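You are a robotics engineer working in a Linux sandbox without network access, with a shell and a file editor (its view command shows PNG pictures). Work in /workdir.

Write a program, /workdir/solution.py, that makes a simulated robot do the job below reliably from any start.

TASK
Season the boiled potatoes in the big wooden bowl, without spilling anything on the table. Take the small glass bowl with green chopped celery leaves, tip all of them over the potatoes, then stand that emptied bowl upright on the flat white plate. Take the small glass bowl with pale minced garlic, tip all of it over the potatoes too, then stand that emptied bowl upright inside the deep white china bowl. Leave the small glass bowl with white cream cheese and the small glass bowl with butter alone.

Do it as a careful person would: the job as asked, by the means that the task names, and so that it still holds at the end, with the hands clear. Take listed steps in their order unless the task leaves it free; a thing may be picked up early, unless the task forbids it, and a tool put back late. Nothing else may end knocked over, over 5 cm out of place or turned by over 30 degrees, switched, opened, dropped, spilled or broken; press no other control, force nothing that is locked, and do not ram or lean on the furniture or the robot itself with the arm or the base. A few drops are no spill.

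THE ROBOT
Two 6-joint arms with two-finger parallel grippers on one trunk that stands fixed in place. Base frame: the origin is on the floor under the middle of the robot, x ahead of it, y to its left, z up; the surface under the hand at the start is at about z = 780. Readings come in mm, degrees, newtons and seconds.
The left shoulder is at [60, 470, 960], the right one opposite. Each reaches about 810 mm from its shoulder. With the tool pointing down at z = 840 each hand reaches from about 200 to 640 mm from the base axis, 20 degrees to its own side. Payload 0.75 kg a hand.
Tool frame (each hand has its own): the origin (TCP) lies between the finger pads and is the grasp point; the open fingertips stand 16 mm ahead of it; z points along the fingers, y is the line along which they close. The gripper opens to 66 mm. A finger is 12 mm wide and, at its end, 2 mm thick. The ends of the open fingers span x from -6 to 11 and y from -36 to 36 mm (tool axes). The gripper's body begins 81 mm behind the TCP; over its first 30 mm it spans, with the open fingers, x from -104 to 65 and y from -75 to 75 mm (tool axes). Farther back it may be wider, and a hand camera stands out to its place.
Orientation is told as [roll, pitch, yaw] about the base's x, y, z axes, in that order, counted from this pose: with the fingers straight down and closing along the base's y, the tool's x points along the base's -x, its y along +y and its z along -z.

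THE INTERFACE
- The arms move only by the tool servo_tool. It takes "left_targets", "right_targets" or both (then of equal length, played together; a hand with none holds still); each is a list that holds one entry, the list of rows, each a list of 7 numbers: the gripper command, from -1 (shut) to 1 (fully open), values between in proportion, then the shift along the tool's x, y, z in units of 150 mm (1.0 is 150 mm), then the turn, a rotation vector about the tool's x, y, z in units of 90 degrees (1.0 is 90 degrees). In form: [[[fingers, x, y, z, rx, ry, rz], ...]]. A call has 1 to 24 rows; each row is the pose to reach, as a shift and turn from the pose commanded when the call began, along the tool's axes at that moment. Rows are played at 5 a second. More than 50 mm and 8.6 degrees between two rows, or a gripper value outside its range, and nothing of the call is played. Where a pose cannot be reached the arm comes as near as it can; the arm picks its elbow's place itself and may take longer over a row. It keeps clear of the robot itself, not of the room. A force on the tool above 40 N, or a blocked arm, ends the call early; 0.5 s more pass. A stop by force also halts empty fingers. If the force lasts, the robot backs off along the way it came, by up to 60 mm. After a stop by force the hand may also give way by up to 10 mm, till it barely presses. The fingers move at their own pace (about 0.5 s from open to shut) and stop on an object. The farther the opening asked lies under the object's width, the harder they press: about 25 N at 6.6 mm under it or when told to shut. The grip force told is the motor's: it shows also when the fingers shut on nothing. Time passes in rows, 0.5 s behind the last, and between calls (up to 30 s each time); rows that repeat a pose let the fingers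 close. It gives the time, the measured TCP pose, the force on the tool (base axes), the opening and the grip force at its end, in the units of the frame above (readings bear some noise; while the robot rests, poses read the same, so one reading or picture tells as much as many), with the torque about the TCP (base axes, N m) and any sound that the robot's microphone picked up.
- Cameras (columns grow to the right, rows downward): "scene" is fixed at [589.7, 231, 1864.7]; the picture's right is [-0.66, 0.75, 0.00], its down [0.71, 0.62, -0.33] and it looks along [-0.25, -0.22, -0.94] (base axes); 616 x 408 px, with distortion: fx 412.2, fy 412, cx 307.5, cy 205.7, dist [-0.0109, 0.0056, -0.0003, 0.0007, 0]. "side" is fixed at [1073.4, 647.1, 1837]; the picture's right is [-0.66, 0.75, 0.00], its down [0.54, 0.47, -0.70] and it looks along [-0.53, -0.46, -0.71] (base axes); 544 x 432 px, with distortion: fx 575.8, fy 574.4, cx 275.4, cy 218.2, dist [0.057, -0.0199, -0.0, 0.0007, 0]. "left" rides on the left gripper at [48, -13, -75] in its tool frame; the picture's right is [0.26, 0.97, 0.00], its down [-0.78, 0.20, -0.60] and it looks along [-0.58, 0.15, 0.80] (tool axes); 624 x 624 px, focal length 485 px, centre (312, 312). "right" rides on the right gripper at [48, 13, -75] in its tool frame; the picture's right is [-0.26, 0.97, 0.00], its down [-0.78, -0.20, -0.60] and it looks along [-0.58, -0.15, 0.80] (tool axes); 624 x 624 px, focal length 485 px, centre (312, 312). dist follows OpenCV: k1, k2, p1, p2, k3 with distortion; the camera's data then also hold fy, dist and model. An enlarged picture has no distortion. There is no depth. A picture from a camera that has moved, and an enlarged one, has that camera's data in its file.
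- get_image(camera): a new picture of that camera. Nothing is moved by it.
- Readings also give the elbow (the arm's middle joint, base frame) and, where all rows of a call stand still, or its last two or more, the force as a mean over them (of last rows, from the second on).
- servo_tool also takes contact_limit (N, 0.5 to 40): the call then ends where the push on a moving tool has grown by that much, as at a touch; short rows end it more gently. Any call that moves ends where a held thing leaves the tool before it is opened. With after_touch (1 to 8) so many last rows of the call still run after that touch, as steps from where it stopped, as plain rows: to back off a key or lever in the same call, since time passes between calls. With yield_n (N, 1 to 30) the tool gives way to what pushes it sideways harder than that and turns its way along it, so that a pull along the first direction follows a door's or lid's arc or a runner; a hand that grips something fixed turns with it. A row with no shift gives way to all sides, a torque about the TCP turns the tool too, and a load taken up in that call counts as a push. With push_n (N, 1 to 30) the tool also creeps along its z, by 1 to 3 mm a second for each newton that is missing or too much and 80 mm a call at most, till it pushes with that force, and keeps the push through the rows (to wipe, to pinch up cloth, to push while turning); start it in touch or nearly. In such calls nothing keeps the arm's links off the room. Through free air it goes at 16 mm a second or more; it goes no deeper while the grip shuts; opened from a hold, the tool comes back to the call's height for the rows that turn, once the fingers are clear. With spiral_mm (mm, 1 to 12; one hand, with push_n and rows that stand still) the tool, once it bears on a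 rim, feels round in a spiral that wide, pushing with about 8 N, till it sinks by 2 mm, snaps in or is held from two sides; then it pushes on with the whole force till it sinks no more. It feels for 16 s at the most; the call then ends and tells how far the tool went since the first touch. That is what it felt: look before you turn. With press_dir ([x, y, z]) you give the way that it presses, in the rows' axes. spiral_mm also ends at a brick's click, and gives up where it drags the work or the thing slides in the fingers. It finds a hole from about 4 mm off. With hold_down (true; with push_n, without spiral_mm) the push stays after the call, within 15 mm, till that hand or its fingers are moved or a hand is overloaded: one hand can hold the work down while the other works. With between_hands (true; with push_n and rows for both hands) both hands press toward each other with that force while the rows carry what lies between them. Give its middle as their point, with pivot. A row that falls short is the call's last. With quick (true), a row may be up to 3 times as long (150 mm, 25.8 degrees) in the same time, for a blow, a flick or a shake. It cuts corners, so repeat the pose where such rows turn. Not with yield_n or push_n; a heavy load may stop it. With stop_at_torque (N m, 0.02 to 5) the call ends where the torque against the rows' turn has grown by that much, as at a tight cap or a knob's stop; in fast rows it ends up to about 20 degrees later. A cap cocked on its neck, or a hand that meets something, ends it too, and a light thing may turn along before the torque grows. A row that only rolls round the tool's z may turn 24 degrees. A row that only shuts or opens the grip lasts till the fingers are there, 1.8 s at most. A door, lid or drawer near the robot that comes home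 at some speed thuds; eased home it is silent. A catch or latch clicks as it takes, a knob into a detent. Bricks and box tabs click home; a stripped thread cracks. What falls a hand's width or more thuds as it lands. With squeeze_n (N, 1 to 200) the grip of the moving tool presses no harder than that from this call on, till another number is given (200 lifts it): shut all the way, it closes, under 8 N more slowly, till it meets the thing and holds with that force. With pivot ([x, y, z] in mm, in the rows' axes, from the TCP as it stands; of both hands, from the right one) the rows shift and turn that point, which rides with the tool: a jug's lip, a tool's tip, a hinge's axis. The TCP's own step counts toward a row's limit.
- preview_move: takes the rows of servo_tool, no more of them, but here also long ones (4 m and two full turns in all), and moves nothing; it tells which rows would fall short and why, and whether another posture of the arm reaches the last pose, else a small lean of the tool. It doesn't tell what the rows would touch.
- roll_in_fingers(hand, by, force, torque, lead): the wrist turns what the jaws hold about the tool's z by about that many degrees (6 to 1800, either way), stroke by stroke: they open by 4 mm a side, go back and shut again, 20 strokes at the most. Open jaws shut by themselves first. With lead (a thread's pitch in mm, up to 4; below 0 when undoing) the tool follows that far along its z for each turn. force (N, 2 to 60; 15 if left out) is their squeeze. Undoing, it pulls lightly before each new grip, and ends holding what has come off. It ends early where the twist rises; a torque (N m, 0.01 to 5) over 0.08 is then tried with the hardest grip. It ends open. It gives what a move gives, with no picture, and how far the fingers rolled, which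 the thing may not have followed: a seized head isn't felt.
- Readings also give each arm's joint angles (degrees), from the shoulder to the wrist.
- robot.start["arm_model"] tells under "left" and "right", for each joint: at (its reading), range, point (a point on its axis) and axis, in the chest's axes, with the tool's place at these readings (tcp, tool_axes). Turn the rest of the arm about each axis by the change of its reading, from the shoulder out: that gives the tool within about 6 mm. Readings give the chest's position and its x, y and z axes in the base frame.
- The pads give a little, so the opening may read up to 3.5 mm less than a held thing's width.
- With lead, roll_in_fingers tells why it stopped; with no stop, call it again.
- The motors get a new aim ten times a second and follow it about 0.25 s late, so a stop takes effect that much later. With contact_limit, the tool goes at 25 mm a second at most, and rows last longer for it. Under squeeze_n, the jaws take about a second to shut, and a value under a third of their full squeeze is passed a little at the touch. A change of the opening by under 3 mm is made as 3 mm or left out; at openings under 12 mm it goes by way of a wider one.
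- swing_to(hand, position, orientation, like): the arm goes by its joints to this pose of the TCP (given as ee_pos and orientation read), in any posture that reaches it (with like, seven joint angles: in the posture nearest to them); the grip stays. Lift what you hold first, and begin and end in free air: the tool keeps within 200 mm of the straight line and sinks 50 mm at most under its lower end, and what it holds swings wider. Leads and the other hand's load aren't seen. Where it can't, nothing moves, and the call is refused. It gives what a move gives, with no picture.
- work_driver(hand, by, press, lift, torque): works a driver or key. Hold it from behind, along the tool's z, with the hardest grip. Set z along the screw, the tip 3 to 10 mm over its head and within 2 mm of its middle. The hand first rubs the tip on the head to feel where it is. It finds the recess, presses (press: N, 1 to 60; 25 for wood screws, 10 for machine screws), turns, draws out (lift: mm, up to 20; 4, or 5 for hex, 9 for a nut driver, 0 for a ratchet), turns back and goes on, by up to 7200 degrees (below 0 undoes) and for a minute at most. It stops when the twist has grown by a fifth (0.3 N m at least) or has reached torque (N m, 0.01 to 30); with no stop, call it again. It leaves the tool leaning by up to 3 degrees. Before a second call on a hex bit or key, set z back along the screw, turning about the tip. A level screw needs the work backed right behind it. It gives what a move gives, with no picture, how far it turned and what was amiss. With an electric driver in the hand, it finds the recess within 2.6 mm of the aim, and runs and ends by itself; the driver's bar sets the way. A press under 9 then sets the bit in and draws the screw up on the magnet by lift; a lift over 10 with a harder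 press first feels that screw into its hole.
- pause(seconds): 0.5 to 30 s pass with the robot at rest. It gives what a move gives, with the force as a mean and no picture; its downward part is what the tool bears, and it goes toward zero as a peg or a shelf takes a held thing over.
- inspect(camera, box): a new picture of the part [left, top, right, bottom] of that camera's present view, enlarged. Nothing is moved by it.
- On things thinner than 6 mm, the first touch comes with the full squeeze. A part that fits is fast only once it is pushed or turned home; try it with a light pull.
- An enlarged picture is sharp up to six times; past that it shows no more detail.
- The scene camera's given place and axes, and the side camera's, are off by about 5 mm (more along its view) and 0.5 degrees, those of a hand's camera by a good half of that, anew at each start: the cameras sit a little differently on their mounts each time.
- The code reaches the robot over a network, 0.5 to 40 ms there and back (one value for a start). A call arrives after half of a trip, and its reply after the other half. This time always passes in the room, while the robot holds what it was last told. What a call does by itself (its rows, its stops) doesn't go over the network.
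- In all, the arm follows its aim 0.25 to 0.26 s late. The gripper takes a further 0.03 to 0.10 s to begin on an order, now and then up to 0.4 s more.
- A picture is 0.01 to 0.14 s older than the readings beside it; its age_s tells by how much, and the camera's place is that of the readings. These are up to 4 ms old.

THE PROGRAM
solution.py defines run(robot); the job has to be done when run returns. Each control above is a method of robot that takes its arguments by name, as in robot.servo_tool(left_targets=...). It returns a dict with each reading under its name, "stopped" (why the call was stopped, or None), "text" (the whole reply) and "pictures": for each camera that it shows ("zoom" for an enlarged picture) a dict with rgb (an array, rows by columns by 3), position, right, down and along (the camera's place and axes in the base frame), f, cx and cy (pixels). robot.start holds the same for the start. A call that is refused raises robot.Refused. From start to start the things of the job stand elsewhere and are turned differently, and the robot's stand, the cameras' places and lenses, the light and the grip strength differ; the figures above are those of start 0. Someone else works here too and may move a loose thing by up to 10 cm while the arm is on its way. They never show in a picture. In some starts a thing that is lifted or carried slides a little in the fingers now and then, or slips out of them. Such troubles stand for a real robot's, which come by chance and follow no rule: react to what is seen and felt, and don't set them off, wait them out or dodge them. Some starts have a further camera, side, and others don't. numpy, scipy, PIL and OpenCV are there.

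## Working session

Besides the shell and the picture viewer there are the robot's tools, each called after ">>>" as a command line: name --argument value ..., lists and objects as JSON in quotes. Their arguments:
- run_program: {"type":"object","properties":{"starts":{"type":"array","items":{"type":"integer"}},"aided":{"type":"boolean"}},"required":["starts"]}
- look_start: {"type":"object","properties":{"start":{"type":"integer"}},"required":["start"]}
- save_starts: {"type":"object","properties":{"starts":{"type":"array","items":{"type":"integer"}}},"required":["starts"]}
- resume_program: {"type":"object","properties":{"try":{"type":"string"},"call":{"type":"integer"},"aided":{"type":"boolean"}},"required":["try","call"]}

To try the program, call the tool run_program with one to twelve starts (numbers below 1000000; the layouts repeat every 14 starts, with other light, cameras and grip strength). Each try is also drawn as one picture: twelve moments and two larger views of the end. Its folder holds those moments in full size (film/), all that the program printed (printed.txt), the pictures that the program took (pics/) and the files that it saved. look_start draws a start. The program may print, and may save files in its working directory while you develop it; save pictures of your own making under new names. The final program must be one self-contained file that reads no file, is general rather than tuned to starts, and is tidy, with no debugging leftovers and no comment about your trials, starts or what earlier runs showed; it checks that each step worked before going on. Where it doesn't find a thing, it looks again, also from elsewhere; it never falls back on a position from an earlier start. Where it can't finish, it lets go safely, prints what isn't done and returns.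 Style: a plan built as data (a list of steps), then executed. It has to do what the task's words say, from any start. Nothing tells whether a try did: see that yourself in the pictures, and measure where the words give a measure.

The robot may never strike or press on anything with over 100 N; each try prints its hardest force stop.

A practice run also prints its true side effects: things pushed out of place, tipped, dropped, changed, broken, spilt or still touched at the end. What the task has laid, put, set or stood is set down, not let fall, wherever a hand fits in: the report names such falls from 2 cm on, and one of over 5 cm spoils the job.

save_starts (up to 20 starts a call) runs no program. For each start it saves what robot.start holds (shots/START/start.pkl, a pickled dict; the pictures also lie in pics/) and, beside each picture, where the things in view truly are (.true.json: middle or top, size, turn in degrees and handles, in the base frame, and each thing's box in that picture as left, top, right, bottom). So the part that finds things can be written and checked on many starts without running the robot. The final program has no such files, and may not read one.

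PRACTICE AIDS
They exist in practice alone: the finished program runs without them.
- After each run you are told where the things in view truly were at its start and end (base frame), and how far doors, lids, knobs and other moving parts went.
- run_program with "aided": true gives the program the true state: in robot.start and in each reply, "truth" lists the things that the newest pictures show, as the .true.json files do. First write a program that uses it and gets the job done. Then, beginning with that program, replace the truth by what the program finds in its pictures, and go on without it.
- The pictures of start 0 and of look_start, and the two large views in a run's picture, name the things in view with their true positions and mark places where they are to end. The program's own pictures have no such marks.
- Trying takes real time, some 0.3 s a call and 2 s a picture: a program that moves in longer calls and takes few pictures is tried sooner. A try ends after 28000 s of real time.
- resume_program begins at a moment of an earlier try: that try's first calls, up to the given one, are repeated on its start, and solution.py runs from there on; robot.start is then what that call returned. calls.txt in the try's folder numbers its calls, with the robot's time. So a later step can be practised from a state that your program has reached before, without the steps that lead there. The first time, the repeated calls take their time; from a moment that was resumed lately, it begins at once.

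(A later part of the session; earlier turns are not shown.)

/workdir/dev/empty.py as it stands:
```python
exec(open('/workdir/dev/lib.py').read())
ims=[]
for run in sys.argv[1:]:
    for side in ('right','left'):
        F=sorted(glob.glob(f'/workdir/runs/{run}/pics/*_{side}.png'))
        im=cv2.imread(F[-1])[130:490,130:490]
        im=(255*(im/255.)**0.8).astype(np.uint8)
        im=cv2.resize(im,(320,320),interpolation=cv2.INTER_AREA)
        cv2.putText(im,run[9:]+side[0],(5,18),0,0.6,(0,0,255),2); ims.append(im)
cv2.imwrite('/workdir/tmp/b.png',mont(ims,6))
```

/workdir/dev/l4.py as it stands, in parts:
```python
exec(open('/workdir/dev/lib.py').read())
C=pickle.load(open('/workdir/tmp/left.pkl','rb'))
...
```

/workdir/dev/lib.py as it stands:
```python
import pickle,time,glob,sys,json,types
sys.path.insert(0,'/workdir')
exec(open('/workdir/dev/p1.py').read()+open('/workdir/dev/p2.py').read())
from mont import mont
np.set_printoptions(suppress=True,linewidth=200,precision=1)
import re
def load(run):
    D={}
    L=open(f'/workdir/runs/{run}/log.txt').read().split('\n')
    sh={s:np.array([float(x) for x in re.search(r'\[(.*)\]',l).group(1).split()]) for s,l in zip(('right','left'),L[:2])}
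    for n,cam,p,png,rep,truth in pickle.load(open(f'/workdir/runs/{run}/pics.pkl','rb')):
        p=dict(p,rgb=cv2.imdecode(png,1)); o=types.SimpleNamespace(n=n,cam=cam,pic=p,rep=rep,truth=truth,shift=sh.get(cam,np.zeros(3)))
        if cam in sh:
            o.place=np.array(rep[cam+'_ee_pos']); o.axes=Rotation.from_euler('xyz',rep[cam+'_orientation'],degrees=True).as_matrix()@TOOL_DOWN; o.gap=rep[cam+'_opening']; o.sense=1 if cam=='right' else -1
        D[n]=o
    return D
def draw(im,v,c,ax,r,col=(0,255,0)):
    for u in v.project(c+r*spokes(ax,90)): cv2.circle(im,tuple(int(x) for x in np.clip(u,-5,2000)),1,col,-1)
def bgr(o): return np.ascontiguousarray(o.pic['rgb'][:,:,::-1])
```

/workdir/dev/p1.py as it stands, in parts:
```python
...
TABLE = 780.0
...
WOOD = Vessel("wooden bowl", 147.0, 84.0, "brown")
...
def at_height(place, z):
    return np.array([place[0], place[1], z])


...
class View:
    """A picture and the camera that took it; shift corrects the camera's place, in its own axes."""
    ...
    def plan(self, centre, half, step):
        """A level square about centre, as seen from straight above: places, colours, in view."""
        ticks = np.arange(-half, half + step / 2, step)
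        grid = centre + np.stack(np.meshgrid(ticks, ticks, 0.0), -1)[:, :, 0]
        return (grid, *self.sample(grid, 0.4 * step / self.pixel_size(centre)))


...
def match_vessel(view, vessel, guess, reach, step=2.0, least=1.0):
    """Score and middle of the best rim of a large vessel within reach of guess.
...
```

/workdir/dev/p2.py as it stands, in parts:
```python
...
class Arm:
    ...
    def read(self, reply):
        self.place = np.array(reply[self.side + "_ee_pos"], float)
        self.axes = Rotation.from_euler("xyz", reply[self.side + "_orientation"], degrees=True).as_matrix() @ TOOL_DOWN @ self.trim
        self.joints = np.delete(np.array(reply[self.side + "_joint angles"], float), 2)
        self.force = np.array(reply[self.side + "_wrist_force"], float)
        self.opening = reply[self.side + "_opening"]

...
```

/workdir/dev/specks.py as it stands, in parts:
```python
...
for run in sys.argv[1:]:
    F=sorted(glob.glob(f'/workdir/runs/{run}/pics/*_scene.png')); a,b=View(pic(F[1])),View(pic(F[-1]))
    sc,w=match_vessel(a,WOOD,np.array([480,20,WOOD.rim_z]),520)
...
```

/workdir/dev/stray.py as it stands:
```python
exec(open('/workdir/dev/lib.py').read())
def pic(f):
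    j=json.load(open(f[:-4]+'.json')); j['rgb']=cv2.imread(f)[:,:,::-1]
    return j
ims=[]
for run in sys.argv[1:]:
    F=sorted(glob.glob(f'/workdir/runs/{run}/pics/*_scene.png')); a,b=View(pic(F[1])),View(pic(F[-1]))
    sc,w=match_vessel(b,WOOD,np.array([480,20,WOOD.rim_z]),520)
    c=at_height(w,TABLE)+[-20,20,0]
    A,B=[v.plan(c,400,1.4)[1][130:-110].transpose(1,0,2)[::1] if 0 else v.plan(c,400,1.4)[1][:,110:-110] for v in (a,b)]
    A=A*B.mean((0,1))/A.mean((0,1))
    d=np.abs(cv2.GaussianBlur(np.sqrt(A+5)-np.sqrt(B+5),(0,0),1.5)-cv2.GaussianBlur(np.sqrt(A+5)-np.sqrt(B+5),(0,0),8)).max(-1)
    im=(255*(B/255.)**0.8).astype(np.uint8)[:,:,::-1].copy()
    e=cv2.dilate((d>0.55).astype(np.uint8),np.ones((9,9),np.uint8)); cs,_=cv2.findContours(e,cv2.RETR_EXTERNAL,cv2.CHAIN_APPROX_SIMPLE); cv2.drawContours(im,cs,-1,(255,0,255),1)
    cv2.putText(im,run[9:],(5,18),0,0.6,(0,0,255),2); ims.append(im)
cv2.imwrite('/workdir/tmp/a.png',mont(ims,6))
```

>>> run_program --starts '[100,101,102,103,104,105,106,107,108,109,110,111]'

```text
start 100: the program ran to its end; ended at 168 s after 98 calls; force stops 0; side effects: none; picture: runs/078_start100/film.png
truly, at the start (base frame, mm): small glass bowl middle [550.0, -230.0, 801.0], turned -90.0 degrees; wooden bowl middle [530.0, 0.0, 822.0], turned -90.0 degrees; side plate middle [372.0, -261.0, 790.0], turned -89.0 degrees; small glass bowl middle [543.0, 277.0, 801.0], turned -84.0 degrees; serving dish middle [358.0, 255.0, 814.0], turned 161.0 degrees; serving spoon middle [434.0, -4.0, 845.0], turned -134.0 degrees; potato piece middle [481.0, -2.0, 815.0], turned -97.0 degrees; potato piece middle [457.0, 11.0, 798.0], turned -89.0 degrees; potato piece middle [487.0, -59.0, 800.0], turned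 -90.0 degrees; potato piece middle [473.0, -19.0, 798.0], turned -93.0 degrees; potato piece middle [509.0, -40.0, 814.0], turned -89.0 degrees; potato piece middle [504.0, -75.0, 801.0], turned -92.0 degrees; potato piece middle [471.0, 25.0, 795.0], turned -89.0 degrees; potato piece middle [494.0, -38.0, 794.0], turned -98.0 degrees; potato piece middle [482.0, 5.0, 796.0], turned -92.0 degrees; potato piece middle [520.0, 45.0, 814.0], turned -86.0 degrees
truly, at the end (base frame, mm): small glass bowl middle [383.0, -265.0, 807.0], turned -60.0 degrees; wooden bowl middle [530.0, 0.0, 822.0], turned -90.0 degrees; side plate middle [372.0, -261.0, 790.0], turned -90.0 degrees; small glass bowl middle [364.0, 258.0, 809.0], turned -116.0 degrees; serving dish middle [356.0, 259.0, 814.0], turned 163.0 degrees; teaspoon middle [620.0, 700.0, 787.0], turned -78.0 degrees; dish cloth middle [601.0, -701.0, 769.0], its own corners [[434.0, -573.0, 769.0], [471.0, -857.0, 769.0], [759.0, -825.0, 769.0], [721.0, -540.0, 770.0]], 100% lying open
truly, parts that move: kitchen scale tare button slides from 0 (shut) to 2 (open) mm: -0 at the start, -0 to -0 on the way, -0 at the end
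Both bowls are emptied over the potatoes and stand in their places.

start 101: the program ran to its end; ended at 168 s after 102 calls; force stops 0; side effects: none; picture: runs/078_start101/film.png
truly, at the start (base frame, mm): small glass bowl middle [550.0, -230.0, 801.0], turned -90.0 degrees; wooden bowl middle [530.0, 0.0, 822.0], turned -90.0 degrees; side plate middle [395.0, -240.0, 790.0], turned -90.0 degrees; small glass bowl middle [545.0, 264.0, 801.0], turned 3.0 degrees; serving dish middle [366.0, 296.0, 814.0], turned -111.0 degrees; serving spoon middle [434.0, -4.0, 845.0], turned -134.0 degrees; potato piece middle [457.0, 11.0, 798.0], turned -89.0 degrees; potato piece middle [471.0, 25.0, 795.0], turned -89.0 degrees; potato piece middle [481.0, -3.0, 815.0], turned -97.0 degrees; potato piece middle [520.0, 45.0, 814.0], turned -86.0 degrees; potato piece middle [487.0, -60.0, 800.0], turned -90.0 degrees; potato piece middle [472.0, -20.0, 798.0], turned -93.0 degrees; potato piece middle [502.0, 24.0, 797.0], turned -91.0 degrees; potato piece middle [509.0, -40.0, 814.0], turned -89.0 degrees; potato piece middle [504.0, -75.0, 801.0], turned -92.0 degrees; potato piece middle [513.0, 0.0, 811.0], turned -85.0 degrees
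truly, at the end (base frame, mm): small glass bowl middle [397.0, -245.0, 807.0], turned -70.0 degrees; wooden bowl middle [530.0, 0.0, 822.0], turned -90.0 degrees; side plate middle [395.0, -240.0, 790.0], turned -90.0 degrees; small glass bowl middle [363.0, 304.0, 809.0], turned -5.0 degrees; serving dish middle [360.0, 302.0, 814.0], turned -111.0 degrees; dish cloth middle [601.0, -701.0, 769.0], its own corners [[434.0, -573.0, 769.0], [471.0, -858.0, 769.0], [759.0, -825.0, 769.0], [721.0, -540.0, 770.0]], 100% lying open
truly, parts that move: salt spout flap turns from 0 (shut) to 55 (open) degrees: -0 at the start, -0 to -0 on the way, -0 at the end
Both bowls are emptied over the potatoes and stand in their places.

start 102: the program ran to its end; ended at 276 s after 179 calls; force stops 0; side effects: none; picture: runs/078_start102/film.png
truly, at the start (base frame, mm): small glass bowl middle [500.0, -230.0, 801.0], turned -90.0 degrees; wooden bowl middle [480.0, 0.0, 822.0], turned -90.0 degrees; side plate middle [345.0, -240.0, 790.0], turned -90.0 degrees; small glass bowl middle [477.0, 334.0, 801.0], turned -55.0 degrees; serving dish middle [307.0, 306.0, 814.0], turned 73.0 degrees; serving spoon middle [384.0, -4.0, 845.0], turned -134.0 degrees; potato piece middle [431.0, -3.0, 815.0], turned -97.0 degrees; potato piece middle [437.0, -60.0, 800.0], turned -90.0 degrees; potato piece middle [422.0, -20.0, 798.0], turned -93.0 degrees; potato piece middle [407.0, 11.0, 798.0], turned -89.0 degrees; potato piece middle [459.0, -40.0, 814.0], turned -89.0 degrees; potato piece middle [470.0, 45.0, 814.0], turned -86.0 degrees; potato piece middle [454.0, -75.0, 801.0], turned -92.0 degrees; potato piece middle [421.0, 25.0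, 795.0], turned -89.0 degrees; potato piece middle [444.0, -38.0, 794.0], turned -98.0 degrees; potato piece middle [481.0, -61.0, 814.0], turned -83.0 degrees
truly, at the end (base frame, mm): small glass bowl middle [354.0, -251.0, 807.0], turned -58.0 degrees; wooden bowl middle [480.0, 0.0, 822.0], turned -90.0 degrees; side plate middle [345.0, -240.0, 790.0], turned -90.0 degrees; small glass bowl middle [295.0, 306.0, 809.0], turned -12.0 degrees; serving dish middle [301.0, 305.0, 814.0], turned 70.0 degrees; teaspoon middle [570.0, 700.0, 787.0], turned -78.0 degrees; dish cloth middle [551.0, -701.0, 769.0], its own corners [[384.0, -573.0, 769.0], [421.0, -858.0, 769.0], [709.0, -825.0, 769.0], [671.0, -540.0, 770.0]], 100% lying open
truly, parts that move: salt spout flap turns from 0 (shut) to 55 (open) degrees: -0 at the start, -0 to -0 on the way, -0 at the end
Trouble: the celery bowl has slid in the fingers.
Trouble: the celery bowl has slid in the fingers.
Both bowls are emptied over the potatoes and stand in their places.

start 103: the program ran to its end; ended at 170 s after 98 calls; force stops 0; side effects: none; picture: runs/078_start103/film.png
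truly, at the start (base frame, mm): small glass bowl middle [500.0, -180.0, 801.0], turned -90.0 degrees; wooden bowl middle [480.0, 50.0, 822.0], turned -90.0 degrees; side plate middle [345.0, -190.0, 790.0], turned -90.0 degrees; small glass bowl middle [478.0, 346.0, 801.0], turned 94.0 degrees; serving dish middle [319.0, 395.0, 814.0], turned -16.0 degrees; serving spoon middle [384.0, 46.0, 845.0], turned -134.0 degrees; potato piece middle [431.0, 47.0, 815.0], turned -97.0 degrees; potato piece middle [437.0, -10.0, 800.0], turned -90.0 degrees; potato piece middle [423.0, 30.0, 798.0], turned -93.0 degrees; potato piece middle [407.0, 61.0, 798.0], turned -89.0 degrees; potato piece middle [459.0, 10.0, 814.0], turned -89.0 degrees; potato piece middle [454.0, -25.0, 801.0], turned -92.0 degrees; potato piece middle [444.0, 12.0, 794.0], turned -98.0 degrees; potato piece middle [481.0, -11.0, 814.0], turned -83.0 degrees; potato piece middle [432.0, 55.0, 796.0], turned -92.0 degrees; potato piece middle [463.0, 50.0, 811.0], turned -85.0 degrees
truly, at the end (base frame, mm): small glass bowl middle [363.0, -210.0, 807.0], turned -51.0 degrees; wooden bowl middle [480.0, 50.0, 822.0], turned -90.0 degrees; side plate middle [345.0, -190.0, 790.0], turned -90.0 degrees; small glass bowl middle [326.0, 401.0, 809.0], turned 172.0 degrees; serving dish middle [320.0, 395.0, 814.0], turned -17.0 degrees; dish cloth middle [551.0, -651.0, 769.0], its own corners [[384.0, -523.0, 769.0], [421.0, -808.0, 769.0], [709.0, -775.0, 769.0], [671.0, -490.0, 770.0]], 100% lying open
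truly, parts that move: kitchen scale tare button slides from 0 (shut) to 2 (open) mm: -0 at the start, -0 to -0 on the way, -0 at the end; salt spout flap turns from 0 (shut) to 55 (open) degrees: -0 at the start, -0 to -0 on the way, -0 at the end
Both bowls are emptied over the potatoes and stand in their places.

start 104: the program ran to its end; ended at 169 s after 104 calls; force stops 0; side effects: none; picture: runs/078_start104/film.png
truly, at the start (base frame, mm): small glass bowl middle [550.0, -180.0, 801.0], turned -90.0 degrees; wooden bowl middle [530.0, 50.0, 822.0], turned -90.0 degrees; side plate middle [395.0, -190.0, 790.0], turned -90.0 degrees; small glass bowl middle [534.0, 372.0, 801.0], turned -26.0 degrees; serving dish middle [361.0, 325.0, 814.0], turned -64.0 degrees; serving spoon middle [434.0, 46.0, 845.0], turned -134.0 degrees; potato piece middle [487.0, -10.0, 800.0], turned -90.0 degrees; potato piece middle [481.0, 47.0, 815.0], turned -97.0 degrees; potato piece middle [473.0, 30.0, 798.0], turned -93.0 degrees; potato piece middle [457.0, 61.0, 798.0], turned -89.0 degrees; potato piece middle [504.0, -25.0, 801.0], turned -92.0 degrees; potato piece middle [509.0, 10.0, 814.0], turned -89.0 degrees; potato piece middle [494.0, 12.0, 794.0], turned -98.0 degrees; potato piece middle [471.0, 75.0, 795.0], turned -89.0 degrees; potato piece middle [531.0, -11.0, 814.0], turned -83.0 degrees; potato piece middle [498.0, 28.0, 794.0], turned -89.0 degrees
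truly, at the end (base frame, mm): small glass bowl middle [393.0, -190.0, 807.0], turned -73.0 degrees; wooden bowl middle [530.0, 50.0, 822.0], turned -90.0 degrees; side plate middle [395.0, -190.0, 790.0], turned -90.0 degrees; small glass bowl middle [355.0, 322.0, 809.0], turned -57.0 degrees; serving dish middle [354.0, 329.0, 814.0], turned -65.0 degrees; dish cloth middle [601.0, -651.0, 769.0], its own corners [[434.0, -523.0, 769.0], [471.0, -808.0, 769.0], [759.0, -775.0, 769.0], [721.0, -490.0, 770.0]], 100% lying open; teaspoon middle [620.0, 750.0, 787.0], turned -78.0 degrees
Both bowls are emptied over the potatoes and stand in their places.

start 105: the program ran to its end; ended at 162 s after 103 calls; force stops 0; side effects: none; picture: runs/078_start105/film.png
truly, at the start (base frame, mm): small glass bowl middle [600.0, -230.0, 801.0], turned -90.0 degrees; wooden bowl middle [580.0, 0.0, 822.0], turned -90.0 degrees; side plate middle [445.0, -240.0, 790.0], turned -90.0 degrees; small glass bowl middle [588.0, 363.0, 801.0], turned -141.0 degrees; serving dish middle [407.0, 279.0, 814.0], turned -162.0 degrees; serving spoon middle [484.0, -4.0, 845.0], turned -134.0 degrees; potato piece middle [507.0, 11.0, 798.0], turned -89.0 degrees; potato piece middle [531.0, -2.0, 815.0], turned -97.0 degrees; potato piece middle [570.0, 45.0, 814.0], turned -86.0 degrees; potato piece middle [523.0, -19.0, 798.0], turned -93.0 degrees; potato piece middle [552.0, 24.0, 797.0], turned -91.0 degrees; potato piece middle [563.0, 0.0, 811.0], turned -85.0 degrees; potato piece middle [584.0, 22.0, 809.0], turned -97.0 degrees; potato piece middle [601.0, 69.0, 803.0], turned -92.0 degrees
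truly, at the end (base frame, mm): small glass bowl middle [439.0, -256.0, 807.0], turned -89.0 degrees; wooden bowl middle [580.0, 0.0, 822.0], turned -90.0 degrees; side plate middle [445.0, -240.0, 790.0], turned -90.0 degrees; small glass bowl middle [419.0, 286.0, 809.0], turned -165.0 degrees; serving dish middle [409.0, 284.0, 814.0], turned -162.0 degrees; teaspoon middle [670.0, 700.0, 787.0], turned -78.0 degrees; dish cloth middle [651.0, -701.0, 769.0], its own corners [[484.0, -573.0, 769.0], [521.0, -857.0, 769.0], [809.0, -825.0, 769.0], [771.0, -540.0, 770.0]], 100% lying open
truly, parts that move: kitchen scale tare button slides from 0 (shut) to 2 (open) mm: -0 at the start, -0 to -0 on the way, -0 at the end
Both bowls are emptied over the potatoes and stand in their places.

start 106: the program ran to its end; ended at 166 s after 100 calls; force stops 0; side effects: none; picture: runs/078_start106/film.png
truly, at the start (base frame, mm): small glass bowl middle [600.0, -180.0, 801.0], turned -90.0 degrees; wooden bowl middle [580.0, 50.0, 822.0], turned -90.0 degrees; side plate middle [445.0, -190.0, 790.0], turned -90.0 degrees; small glass bowl middle [593.0, 293.0, 801.0], turned -13.0 degrees; serving dish middle [410.0, 364.0, 814.0], turned 73.0 degrees; serving spoon middle [484.0, 46.0, 845.0], turned -134.0 degrees; potato piece middle [507.0, 61.0, 798.0], turned -89.0 degrees; potato piece middle [521.0, 75.0, 795.0], turned -89.0 degrees; potato piece middle [537.0, -9.0, 800.0], turned -90.0 degrees; potato piece middle [531.0, 48.0, 815.0], turned -97.0 degrees; potato piece middle [523.0, 31.0, 798.0], turned -93.0 degrees; potato piece middle [554.0, -25.0, 801.0], turned -92.0 degrees; potato piece middle [570.0, 95.0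, 814.0], turned -86.0 degrees; potato piece middle [559.0, 10.0, 814.0], turned -89.0 degrees; potato piece middle [544.0, 12.0, 794.0], turned -98.0 degrees; potato piece middle [552.0, 74.0, 797.0], turned -91.0 degrees
truly, at the end (base frame, mm): small glass bowl middle [440.0, -186.0, 807.0], turned -80.0 degrees; wooden bowl middle [580.0, 50.0, 822.0], turned -90.0 degrees; side plate middle [445.0, -190.0, 790.0], turned -90.0 degrees; small glass bowl middle [410.0, 356.0, 809.0], turned -27.0 degrees; serving dish middle [406.0, 364.0, 814.0], turned 74.0 degrees; dish cloth middle [651.0, -651.0, 769.0], its own corners [[484.0, -523.0, 769.0], [521.0, -807.0, 769.0], [809.0, -775.0, 769.0], [771.0, -490.0, 770.0]], 100% lying open
Both bowls are emptied over the potatoes and stand in their places.

start 107: the program ran to its end; ended at 222 s after 139 calls; force stops 0; side effects: none; picture: runs/078_start107/film.png
truly, at the start (base frame, mm): small glass bowl middle [550.0, -230.0, 801.0], turned -90.0 degrees; wooden bowl middle [530.0, 0.0, 822.0], turned -90.0 degrees; side plate middle [395.0, -240.0, 790.0], turned -90.0 degrees; small glass bowl middle [530.0, 257.0, 801.0], turned 130.0 degrees; serving dish middle [380.0, 240.0, 814.0], turned -90.0 degrees; serving spoon middle [434.0, -4.0, 845.0], turned -134.0 degrees; potato piece middle [457.0, 11.0, 798.0], turned -89.0 degrees; potato piece middle [487.0, -60.0, 800.0], turned -90.0 degrees; potato piece middle [471.0, 25.0, 795.0], turned -89.0 degrees; potato piece middle [481.0, -3.0, 815.0], turned -97.0 degrees; potato piece middle [472.0, -20.0, 798.0], turned -93.0 degrees; potato piece middle [504.0, -75.0, 801.0], turned -92.0 degrees; potato piece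 middle [509.0, -40.0, 814.0], turned -89.0 degrees; potato piece middle [520.0, 45.0, 814.0], turned -86.0 degrees; potato piece middle [494.0, -38.0, 794.0], turned -98.0 degrees; potato piece middle [531.0, -61.0, 814.0], turned -83.0 degrees
truly, at the end (base frame, mm): small glass bowl middle [383.0, -240.0, 807.0], turned -66.0 degrees; wooden bowl middle [530.0, 0.0, 822.0], turned -90.0 degrees; side plate middle [395.0, -240.0, 790.0], turned -90.0 degrees; small glass bowl middle [375.0, 232.0, 809.0], turned 110.0 degrees; serving dish middle [377.0, 241.0, 814.0], turned -88.0 degrees; teaspoon middle [620.0, 700.0, 787.0], turned -78.0 degrees; dish cloth middle [601.0, -701.0, 769.0], its own corners [[434.0, -573.0, 769.0], [471.0, -858.0, 769.0], [759.0, -825.0, 769.0], [721.0, -540.0, 770.0]], 100% lying open
Trouble: the celery bowl has slid in the fingers.
Both bowls are emptied over the potatoes and stand in their places.

start 108: the program ran to its end; ended at 164 s after 103 calls; force stops 0; side effects: none; picture: runs/078_start108/film.png
truly, at the start (base frame, mm): small glass bowl middle [600.0, -230.0, 801.0], turned -90.0 degrees; wooden bowl middle [580.0, 0.0, 822.0], turned -90.0 degrees; side plate middle [426.0, -287.0, 790.0], turned -102.0 degrees; small glass bowl middle [584.0, 313.0, 801.0], turned 74.0 degrees; serving dish middle [417.0, 321.0, 814.0], turned 1.0 degrees; serving spoon middle [484.0, -4.0, 845.0], turned -134.0 degrees; potato piece middle [507.0, 11.0, 798.0], turned -89.0 degrees; potato piece middle [521.0, 25.0, 795.0], turned -89.0 degrees; potato piece middle [531.0, -2.0, 815.0], turned -97.0 degrees; potato piece middle [570.0, 45.0, 814.0], turned -86.0 degrees; potato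 piece middle [523.0, -19.0, 798.0], turned -93.0 degrees; potato piece middle [552.0, 24.0, 797.0], turned -91.0 degrees; potato piece middle [563.0, 0.0, 811.0], turned -85.0 degrees; potato piece middle [578.0, 42.0, 796.0], turned -89.0 degrees; potato piece middle [584.0, 22.0, 809.0], turned -97.0 degrees; potato piece middle [601.0, 69.0, 803.0], turned -92.0 degrees
truly, at the end (base frame, mm): small glass bowl middle [416.0, -285.0, 807.0], turned -78.0 degrees; wooden bowl middle [580.0, 0.0, 822.0], turned -90.0 degrees; side plate middle [426.0, -287.0, 790.0], turned -102.0 degrees; small glass bowl middle [422.0, 320.0, 809.0], turned 76.0 degrees; serving dish middle [415.0, 324.0, 814.0], turned 4.0 degrees; dish cloth middle [651.0, -701.0, 769.0], its own corners [[484.0, -573.0, 769.0], [521.0, -857.0, 769.0], [809.0, -825.0, 769.0], [771.0, -540.0, 770.0]], 100% lying open
Both bowls are emptied over the potatoes and stand in their places.

start 109: the program ran to its end; ended at 173 s after 109 calls; force stops 0; side effects: none; picture: runs/078_start109/film.png
truly, at the start (base frame, mm): small glass bowl middle [600.0, -180.0, 801.0], turned -90.0 degrees; wooden bowl middle [580.0, 50.0, 822.0], turned -90.0 degrees; side plate middle [445.0, -190.0, 790.0], turned -90.0 degrees; small glass bowl middle [590.0, 359.0, 801.0], turned -176.0 degrees; serving dish middle [428.0, 317.0, 814.0], turned -56.0 degrees; serving spoon middle [484.0, 46.0, 845.0], turned -134.0 degrees; potato piece middle [507.0, 61.0, 798.0], turned -89.0 degrees; potato piece middle [531.0, 48.0, 815.0], turned -97.0 degrees; potato piece middle [521.0, 75.0, 795.0], turned -89.0 degrees; potato piece middle [523.0, 31.0, 798.0], turned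 -93.0 degrees; potato piece middle [570.0, 95.0, 814.0], turned -86.0 degrees; potato piece middle [552.0, 74.0, 797.0], turned -91.0 degrees; potato piece middle [563.0, 50.0, 811.0], turned -85.0 degrees; potato piece middle [537.0, -9.0, 800.0], turned -90.0 degrees; potato piece middle [559.0, 10.0, 814.0], turned -89.0 degrees; potato piece middle [548.0, 29.0, 794.0], turned -89.0 degrees
truly, at the end (base frame, mm): small glass bowl middle [451.0, -203.0, 807.0], turned -86.0 degrees; wooden bowl middle [580.0, 50.0, 822.0], turned -90.0 degrees; side plate middle [445.0, -190.0, 790.0], turned -90.0 degrees; small glass bowl middle [439.0, 363.0, 809.0], turned 170.0 degrees; serving dish middle [432.0, 369.0, 814.0], turned -54.0 degrees; dish cloth middle [651.0, -651.0, 769.0], its own corners [[484.0, -523.0, 769.0], [521.0, -807.0, 769.0], [809.0, -775.0, 769.0], [771.0, -490.0, 770.0]], 100% lying open; teaspoon middle [670.0, 750.0, 787.0], turned -78.0 degrees
truly, parts that move: kitchen scale tare button slides from 0 (shut) to 2 (open) mm: -0 at the start, -0 to -0 on the way, -0 at the end
Trouble: the china bowl wasn't where it had been seen.
Both bowls are emptied over the potatoes and stand in their places.

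start 110: the program ran to its end; ended at 166 s after 100 calls; force stops 0; side effects: none; picture: runs/078_start110/film.png
truly, at the start (base frame, mm): small glass bowl middle [550.0, -230.0, 801.0], turned -90.0 degrees; wooden bowl middle [530.0, 0.0, 822.0], turned -90.0 degrees; side plate middle [395.0, -240.0, 790.0], turned -90.0 degrees; small glass bowl middle [540.0, 230.0, 801.0], turned -90.0 degrees; serving dish middle [402.0, 280.0, 814.0], turned -88.0 degrees; serving spoon middle [434.0, -4.0, 845.0], turned -134.0 degrees; potato piece middle [457.0, 11.0, 798.0], turned -89.0 degrees; potato piece middle [481.0, -2.0, 815.0], turned -97.0 degrees; potato piece middle [471.0, 25.0, 795.0], turned -89.0 degrees; potato piece middle [473.0, -19.0, 798.0], turned -93.0 degrees; potato piece middle [520.0, 45.0, 814.0], turned -86.0 degrees; potato piece middle [502.0, 24.0, 797.0], turned -91.0 degrees; potato piece middle [513.0, 0.0, 811.0], turned -85.0 degrees; potato piece middle [509.0, -40.0, 814.0], turned -89.0 degrees; potato piece middle [498.0, -21.0, 794.0], turned -89.0 degrees; potato piece middle [534.0, 22.0, 809.0], turned -97.0 degrees
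truly, at the end (base frame, mm): small glass bowl middle [396.0, -243.0, 807.0], turned -70.0 degrees; wooden bowl middle [530.0, 0.0, 822.0], turned -90.0 degrees; side plate middle [395.0, -240.0, 790.0], turned -90.0 degrees; small glass bowl middle [395.0, 289.0, 809.0], turned -67.0 degrees; serving dish middle [392.0, 289.0, 814.0], turned -89.0 degrees; teaspoon middle [620.0, 700.0, 787.0], turned -78.0 degrees; dish cloth middle [601.0, -701.0, 769.0], its own corners [[434.0, -573.0, 769.0], [471.0, -857.0, 769.0], [759.0, -825.0, 769.0], [721.0, -540.0, 770.0]], 100% lying open
truly, parts that move: kitchen scale tare button slides from 0 (shut) to 2 (open) mm: -0 at the start, -0 to -0 on the way, -0 at the end; salt spout flap turns from 0 (shut) to 55 (open) degrees: -0 at the start, -0 to -0 on the way, -0 at the end
Both bowls are emptied over the potatoes and stand in their places.

start 111: the program ran to its end; ended at 314 s after 208 calls; force stops 0; side effects: none; picture: runs/078_start111/film.png
truly, at the start (base frame, mm): small glass bowl middle [600.0, -180.0, 801.0], turned -90.0 degrees; wooden bowl middle [580.0, 50.0, 822.0], turned -90.0 degrees; side plate middle [425.0, -238.0, 790.0], turned -100.0 degrees; small glass bowl middle [590.0, 264.0, 801.0], turned -170.0 degrees; serving dish middle [426.0, 400.0, 814.0], turned -78.0 degrees; serving spoon middle [484.0, 46.0, 845.0], turned -134.0 degrees; potato piece middle [507.0, 61.0, 798.0], turned -89.0 degrees; dish cloth middle [651.0, -651.0, 769.0], its own corners [[484.0, -523.0, 769.0], [521.0, -808.0, 769.0], [809.0, -775.0, 769.0], [771.0, -490.0, 770.0]], 100% lying open; potato piece middle [531.0, 47.0, 815.0], turned -97.0 degrees
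truly, at the end (base frame, mm): small glass bowl middle [423.0, -249.0, 807.0], turned -84.0 degrees; wooden bowl middle [580.0, 50.0, 822.0], turned -90.0 degrees; side plate middle [425.0, -238.0, 790.0], turned -100.0 degrees; small glass bowl middle [430.0, 406.0, 809.0], turned 170.0 degrees; serving dish middle [422.0, 406.0, 814.0], turned -75.0 degrees; dish cloth middle [651.0, -651.0, 769.0], its own corners [[484.0, -523.0, 769.0], [521.0, -808.0, 769.0], [809.0, -775.0, 769.0], [771.0, -490.0, 770.0]], 100% lying open; teaspoon middle [670.0, 750.0, 787.0], turned -78.0 degrees
truly, parts that move: kitchen scale tare button slides from 0 (shut) to 2 (open) mm: -0 at the start, -0 to -0 on the way, -0 at the end
Trouble: the celery bowl has slid in the fingers.
Trouble: the fingers didn't get the glass bowl's wall.
Trouble: the celery bowl has slid in the fingers.
Both bowls are emptied over the potatoes and stand in their places.
```

```bash
cd /workdir; R=$(ls runs | grep ^078); python3 dev/specks.py $R; sed -i 's/\[130:490,130:490\]/[20:380,130:490]/' dev/empty.py; python3 dev/empty.py $R; python3 dev/stray.py $R
```

```text
078_start100 [([68.0, -142.0], 0.1), ([367.0, 86.0], 0.09)]
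078_start101 []
078_start102 []
078_start103 []
078_start104 []
078_start105 [([-186.0, -56.0], 0.09), ([-168.0, -38.0], 0.1)]
078_start106 []
078_start107 []
078_start108 []
078_start109 []
078_start110 []
078_start111 []
```

View /workdir/tmp/a.png

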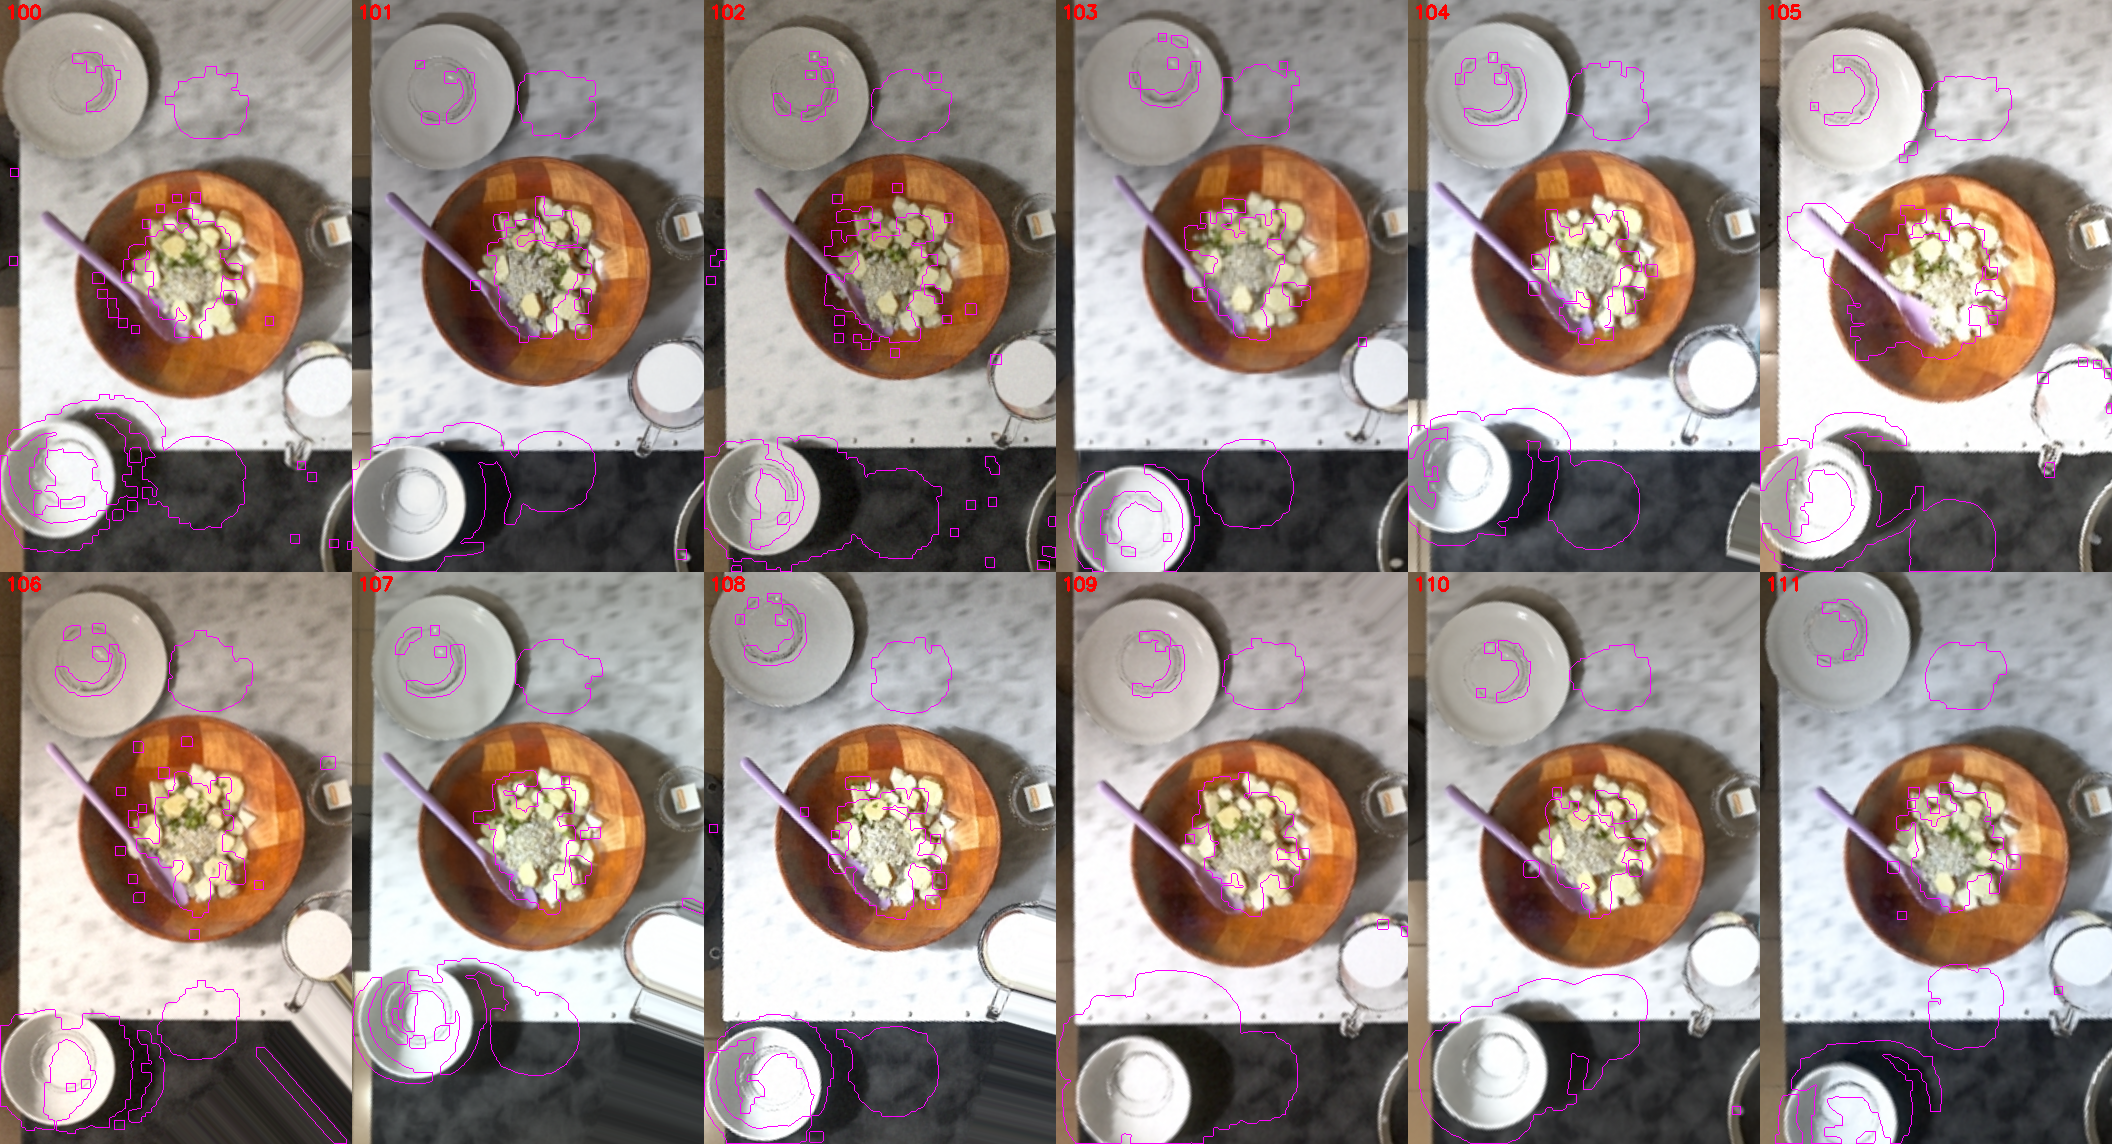

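View /workdir/tmp/b.png

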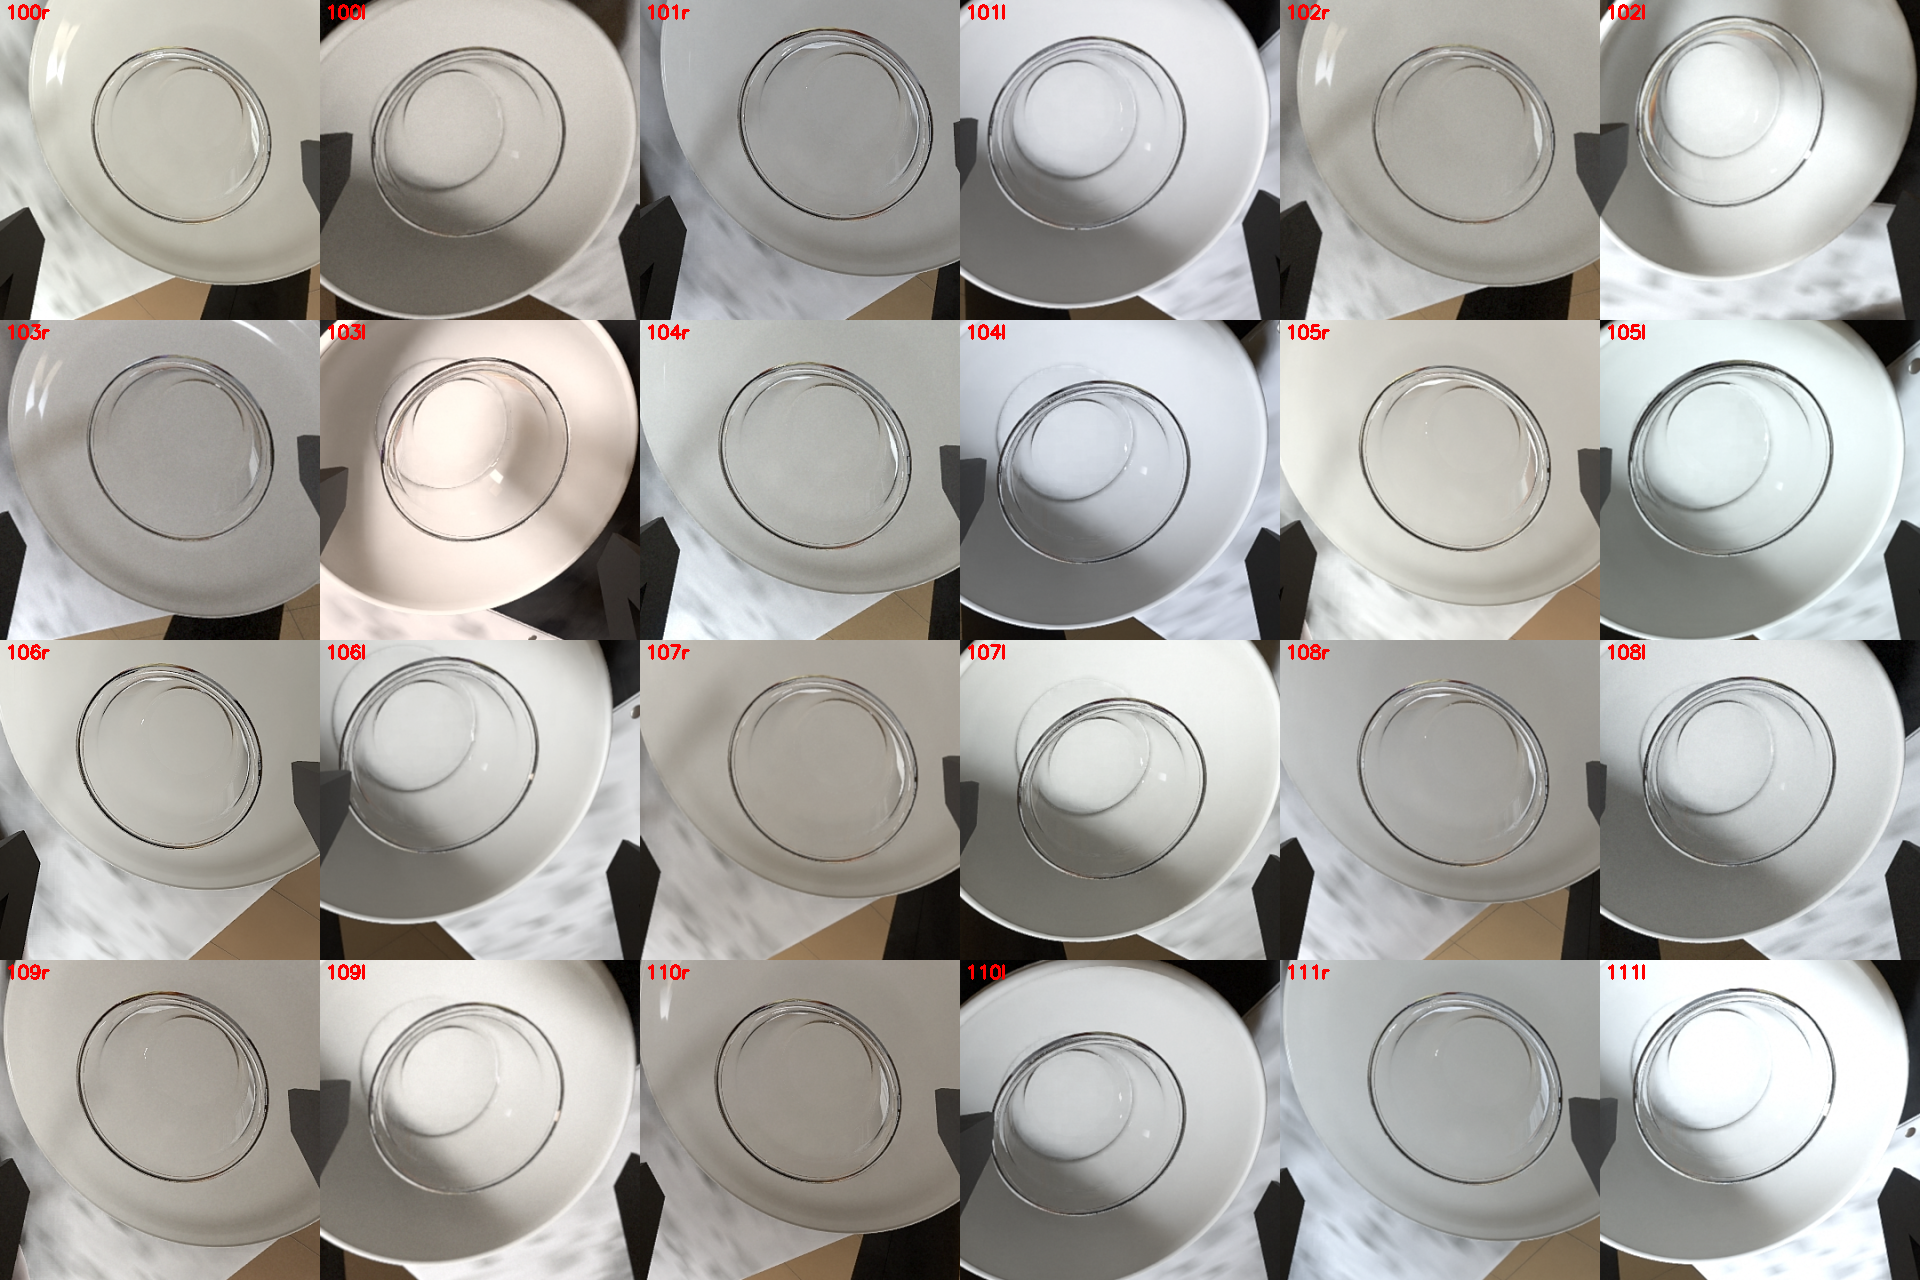

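```bash
cd /workdir && cat > dev/crop.py <<'E'
exec(open('/workdir/dev/lib.py').read())
def pic(f):
    j=json.load(open(f[:-4]+'.json')); j['rgb']=cv2.imread(f)[:,:,::-1]
    return j
ims=[]
for arg in sys.argv[1:]:
    run,x,y,h=arg.split(':'); x,y,h=float(x),float(y),float(h)
    F=sorted(glob.glob(f'/workdir/runs/{run}/pics/*_scene.png')); a,b=View(pic(F[1])),View(pic(F[-1]))
    sc,w=match_vessel(a,WOOD,np.array([480,20,WOOD.rim_z]),520)
    c=at_height(w,TABLE)+[x,y,0]
    im=np.vstack([v.plan(c,h,h/150)[1] for v in (a,b)]); im=(255*(im/255.)**0.8).astype(np.uint8)[:,:,::-1].copy()
    cv2.putText(im,run[9:],(5,18),0,0.6,(0,0,255),2); ims.append(im)
cv2.imwrite('/workdir/tmp/a.png',np.hstack(ims))
E
python3 dev/crop.py 078_start100:68:-142:40 078_start100:367:86:40 078_start106:195:-115:50 078_start105:-130:-30:130; ls runs/078_start105/pics | grep -c side; grep -n "" runs/078_start105/calls.txt | sed -n 22,34p
```

```text
2
22:22 28.7 s get_image
23:23 34.1 s servo_tool
24:24 34.1 s get_image
25:25 34.3 s get_image
26:26 39.7 s servo_tool
27:27 45.0 s servo_tool
28:28 47.3 s servo_tool
29:29 49.7 s servo_tool
30:30 55.1 s servo_tool
31:31 59.2 s servo_tool
32:32 62.4 s servo_tool
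33:33 62.4 s get_image
34:34 64.1 s servo_tool
```

View /workdir/tmp/a.png

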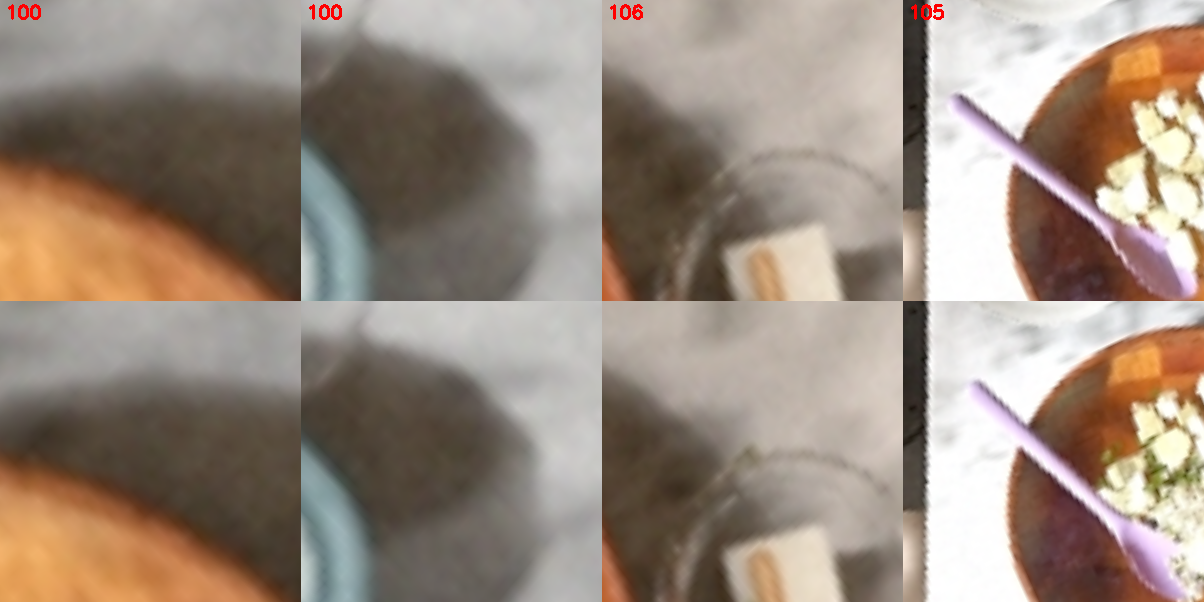

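```bash
cd /workdir && cat > dev/crop2.py <<'E'
exec(open('/workdir/dev/lib.py').read())
def pic(f):
    j=json.load(open(f[:-4]+'.json')); j['rgb']=cv2.imread(f)[:,:,::-1]
    return j
rows=[]
for arg in sys.argv[1:]:
    run,x,y,h=arg.split(':'); x,y,h=float(x),float(y),float(h); ims=[]
    F=sorted(glob.glob(f'/workdir/runs/{run}/pics/*_scene.png')); a=View(pic(F[1]))
    sc,w=match_vessel(a,WOOD,np.array([480,20,WOOD.rim_z]),520)
    c=at_height(w,TABLE)+[x,y,0]
    for f in F[1:5]:
        im=View(pic(f)).plan(c,h,h/120)[1]; im=(255*(im/255.)**0.8).astype(np.uint8)[:,:,::-1].copy()
        cv2.putText(im,run[9:]+' '+f.split('/')[-1][:3],(5,18),0,0.6,(0,0,255),2); ims.append(im)
    rows.append(np.hstack(ims))
cv2.imwrite('/workdir/tmp/a.png',np.vstack(rows))
E
python3 dev/crop2.py 078_start106:195:-115:40 078_start105:-130:-30:130; ls runs/078_start106/pics | grep png | tr '\n' ' '
```

```text
000_left.png 000_right.png 000_scene.png 000_side.png 004_scene.png 005_scene.png 006_zoom.png 007_zoom.png 011_right.png 014_right.png 018_right.png 026_right.png 029_right.png 030_scene.png 042_right.png 057_right.png 061_scene.png 062_scene.png 063_zoom.png 064_zoom.png 068_left.png 071_left.png 075_left.png 081_left.png 083_left.png 084_scene.png 095_left.png 111_left.png 115_scene.png 116_scene.png 117_zoom.png 118_scene.png 119_scene.png 120_zoom.png 
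```

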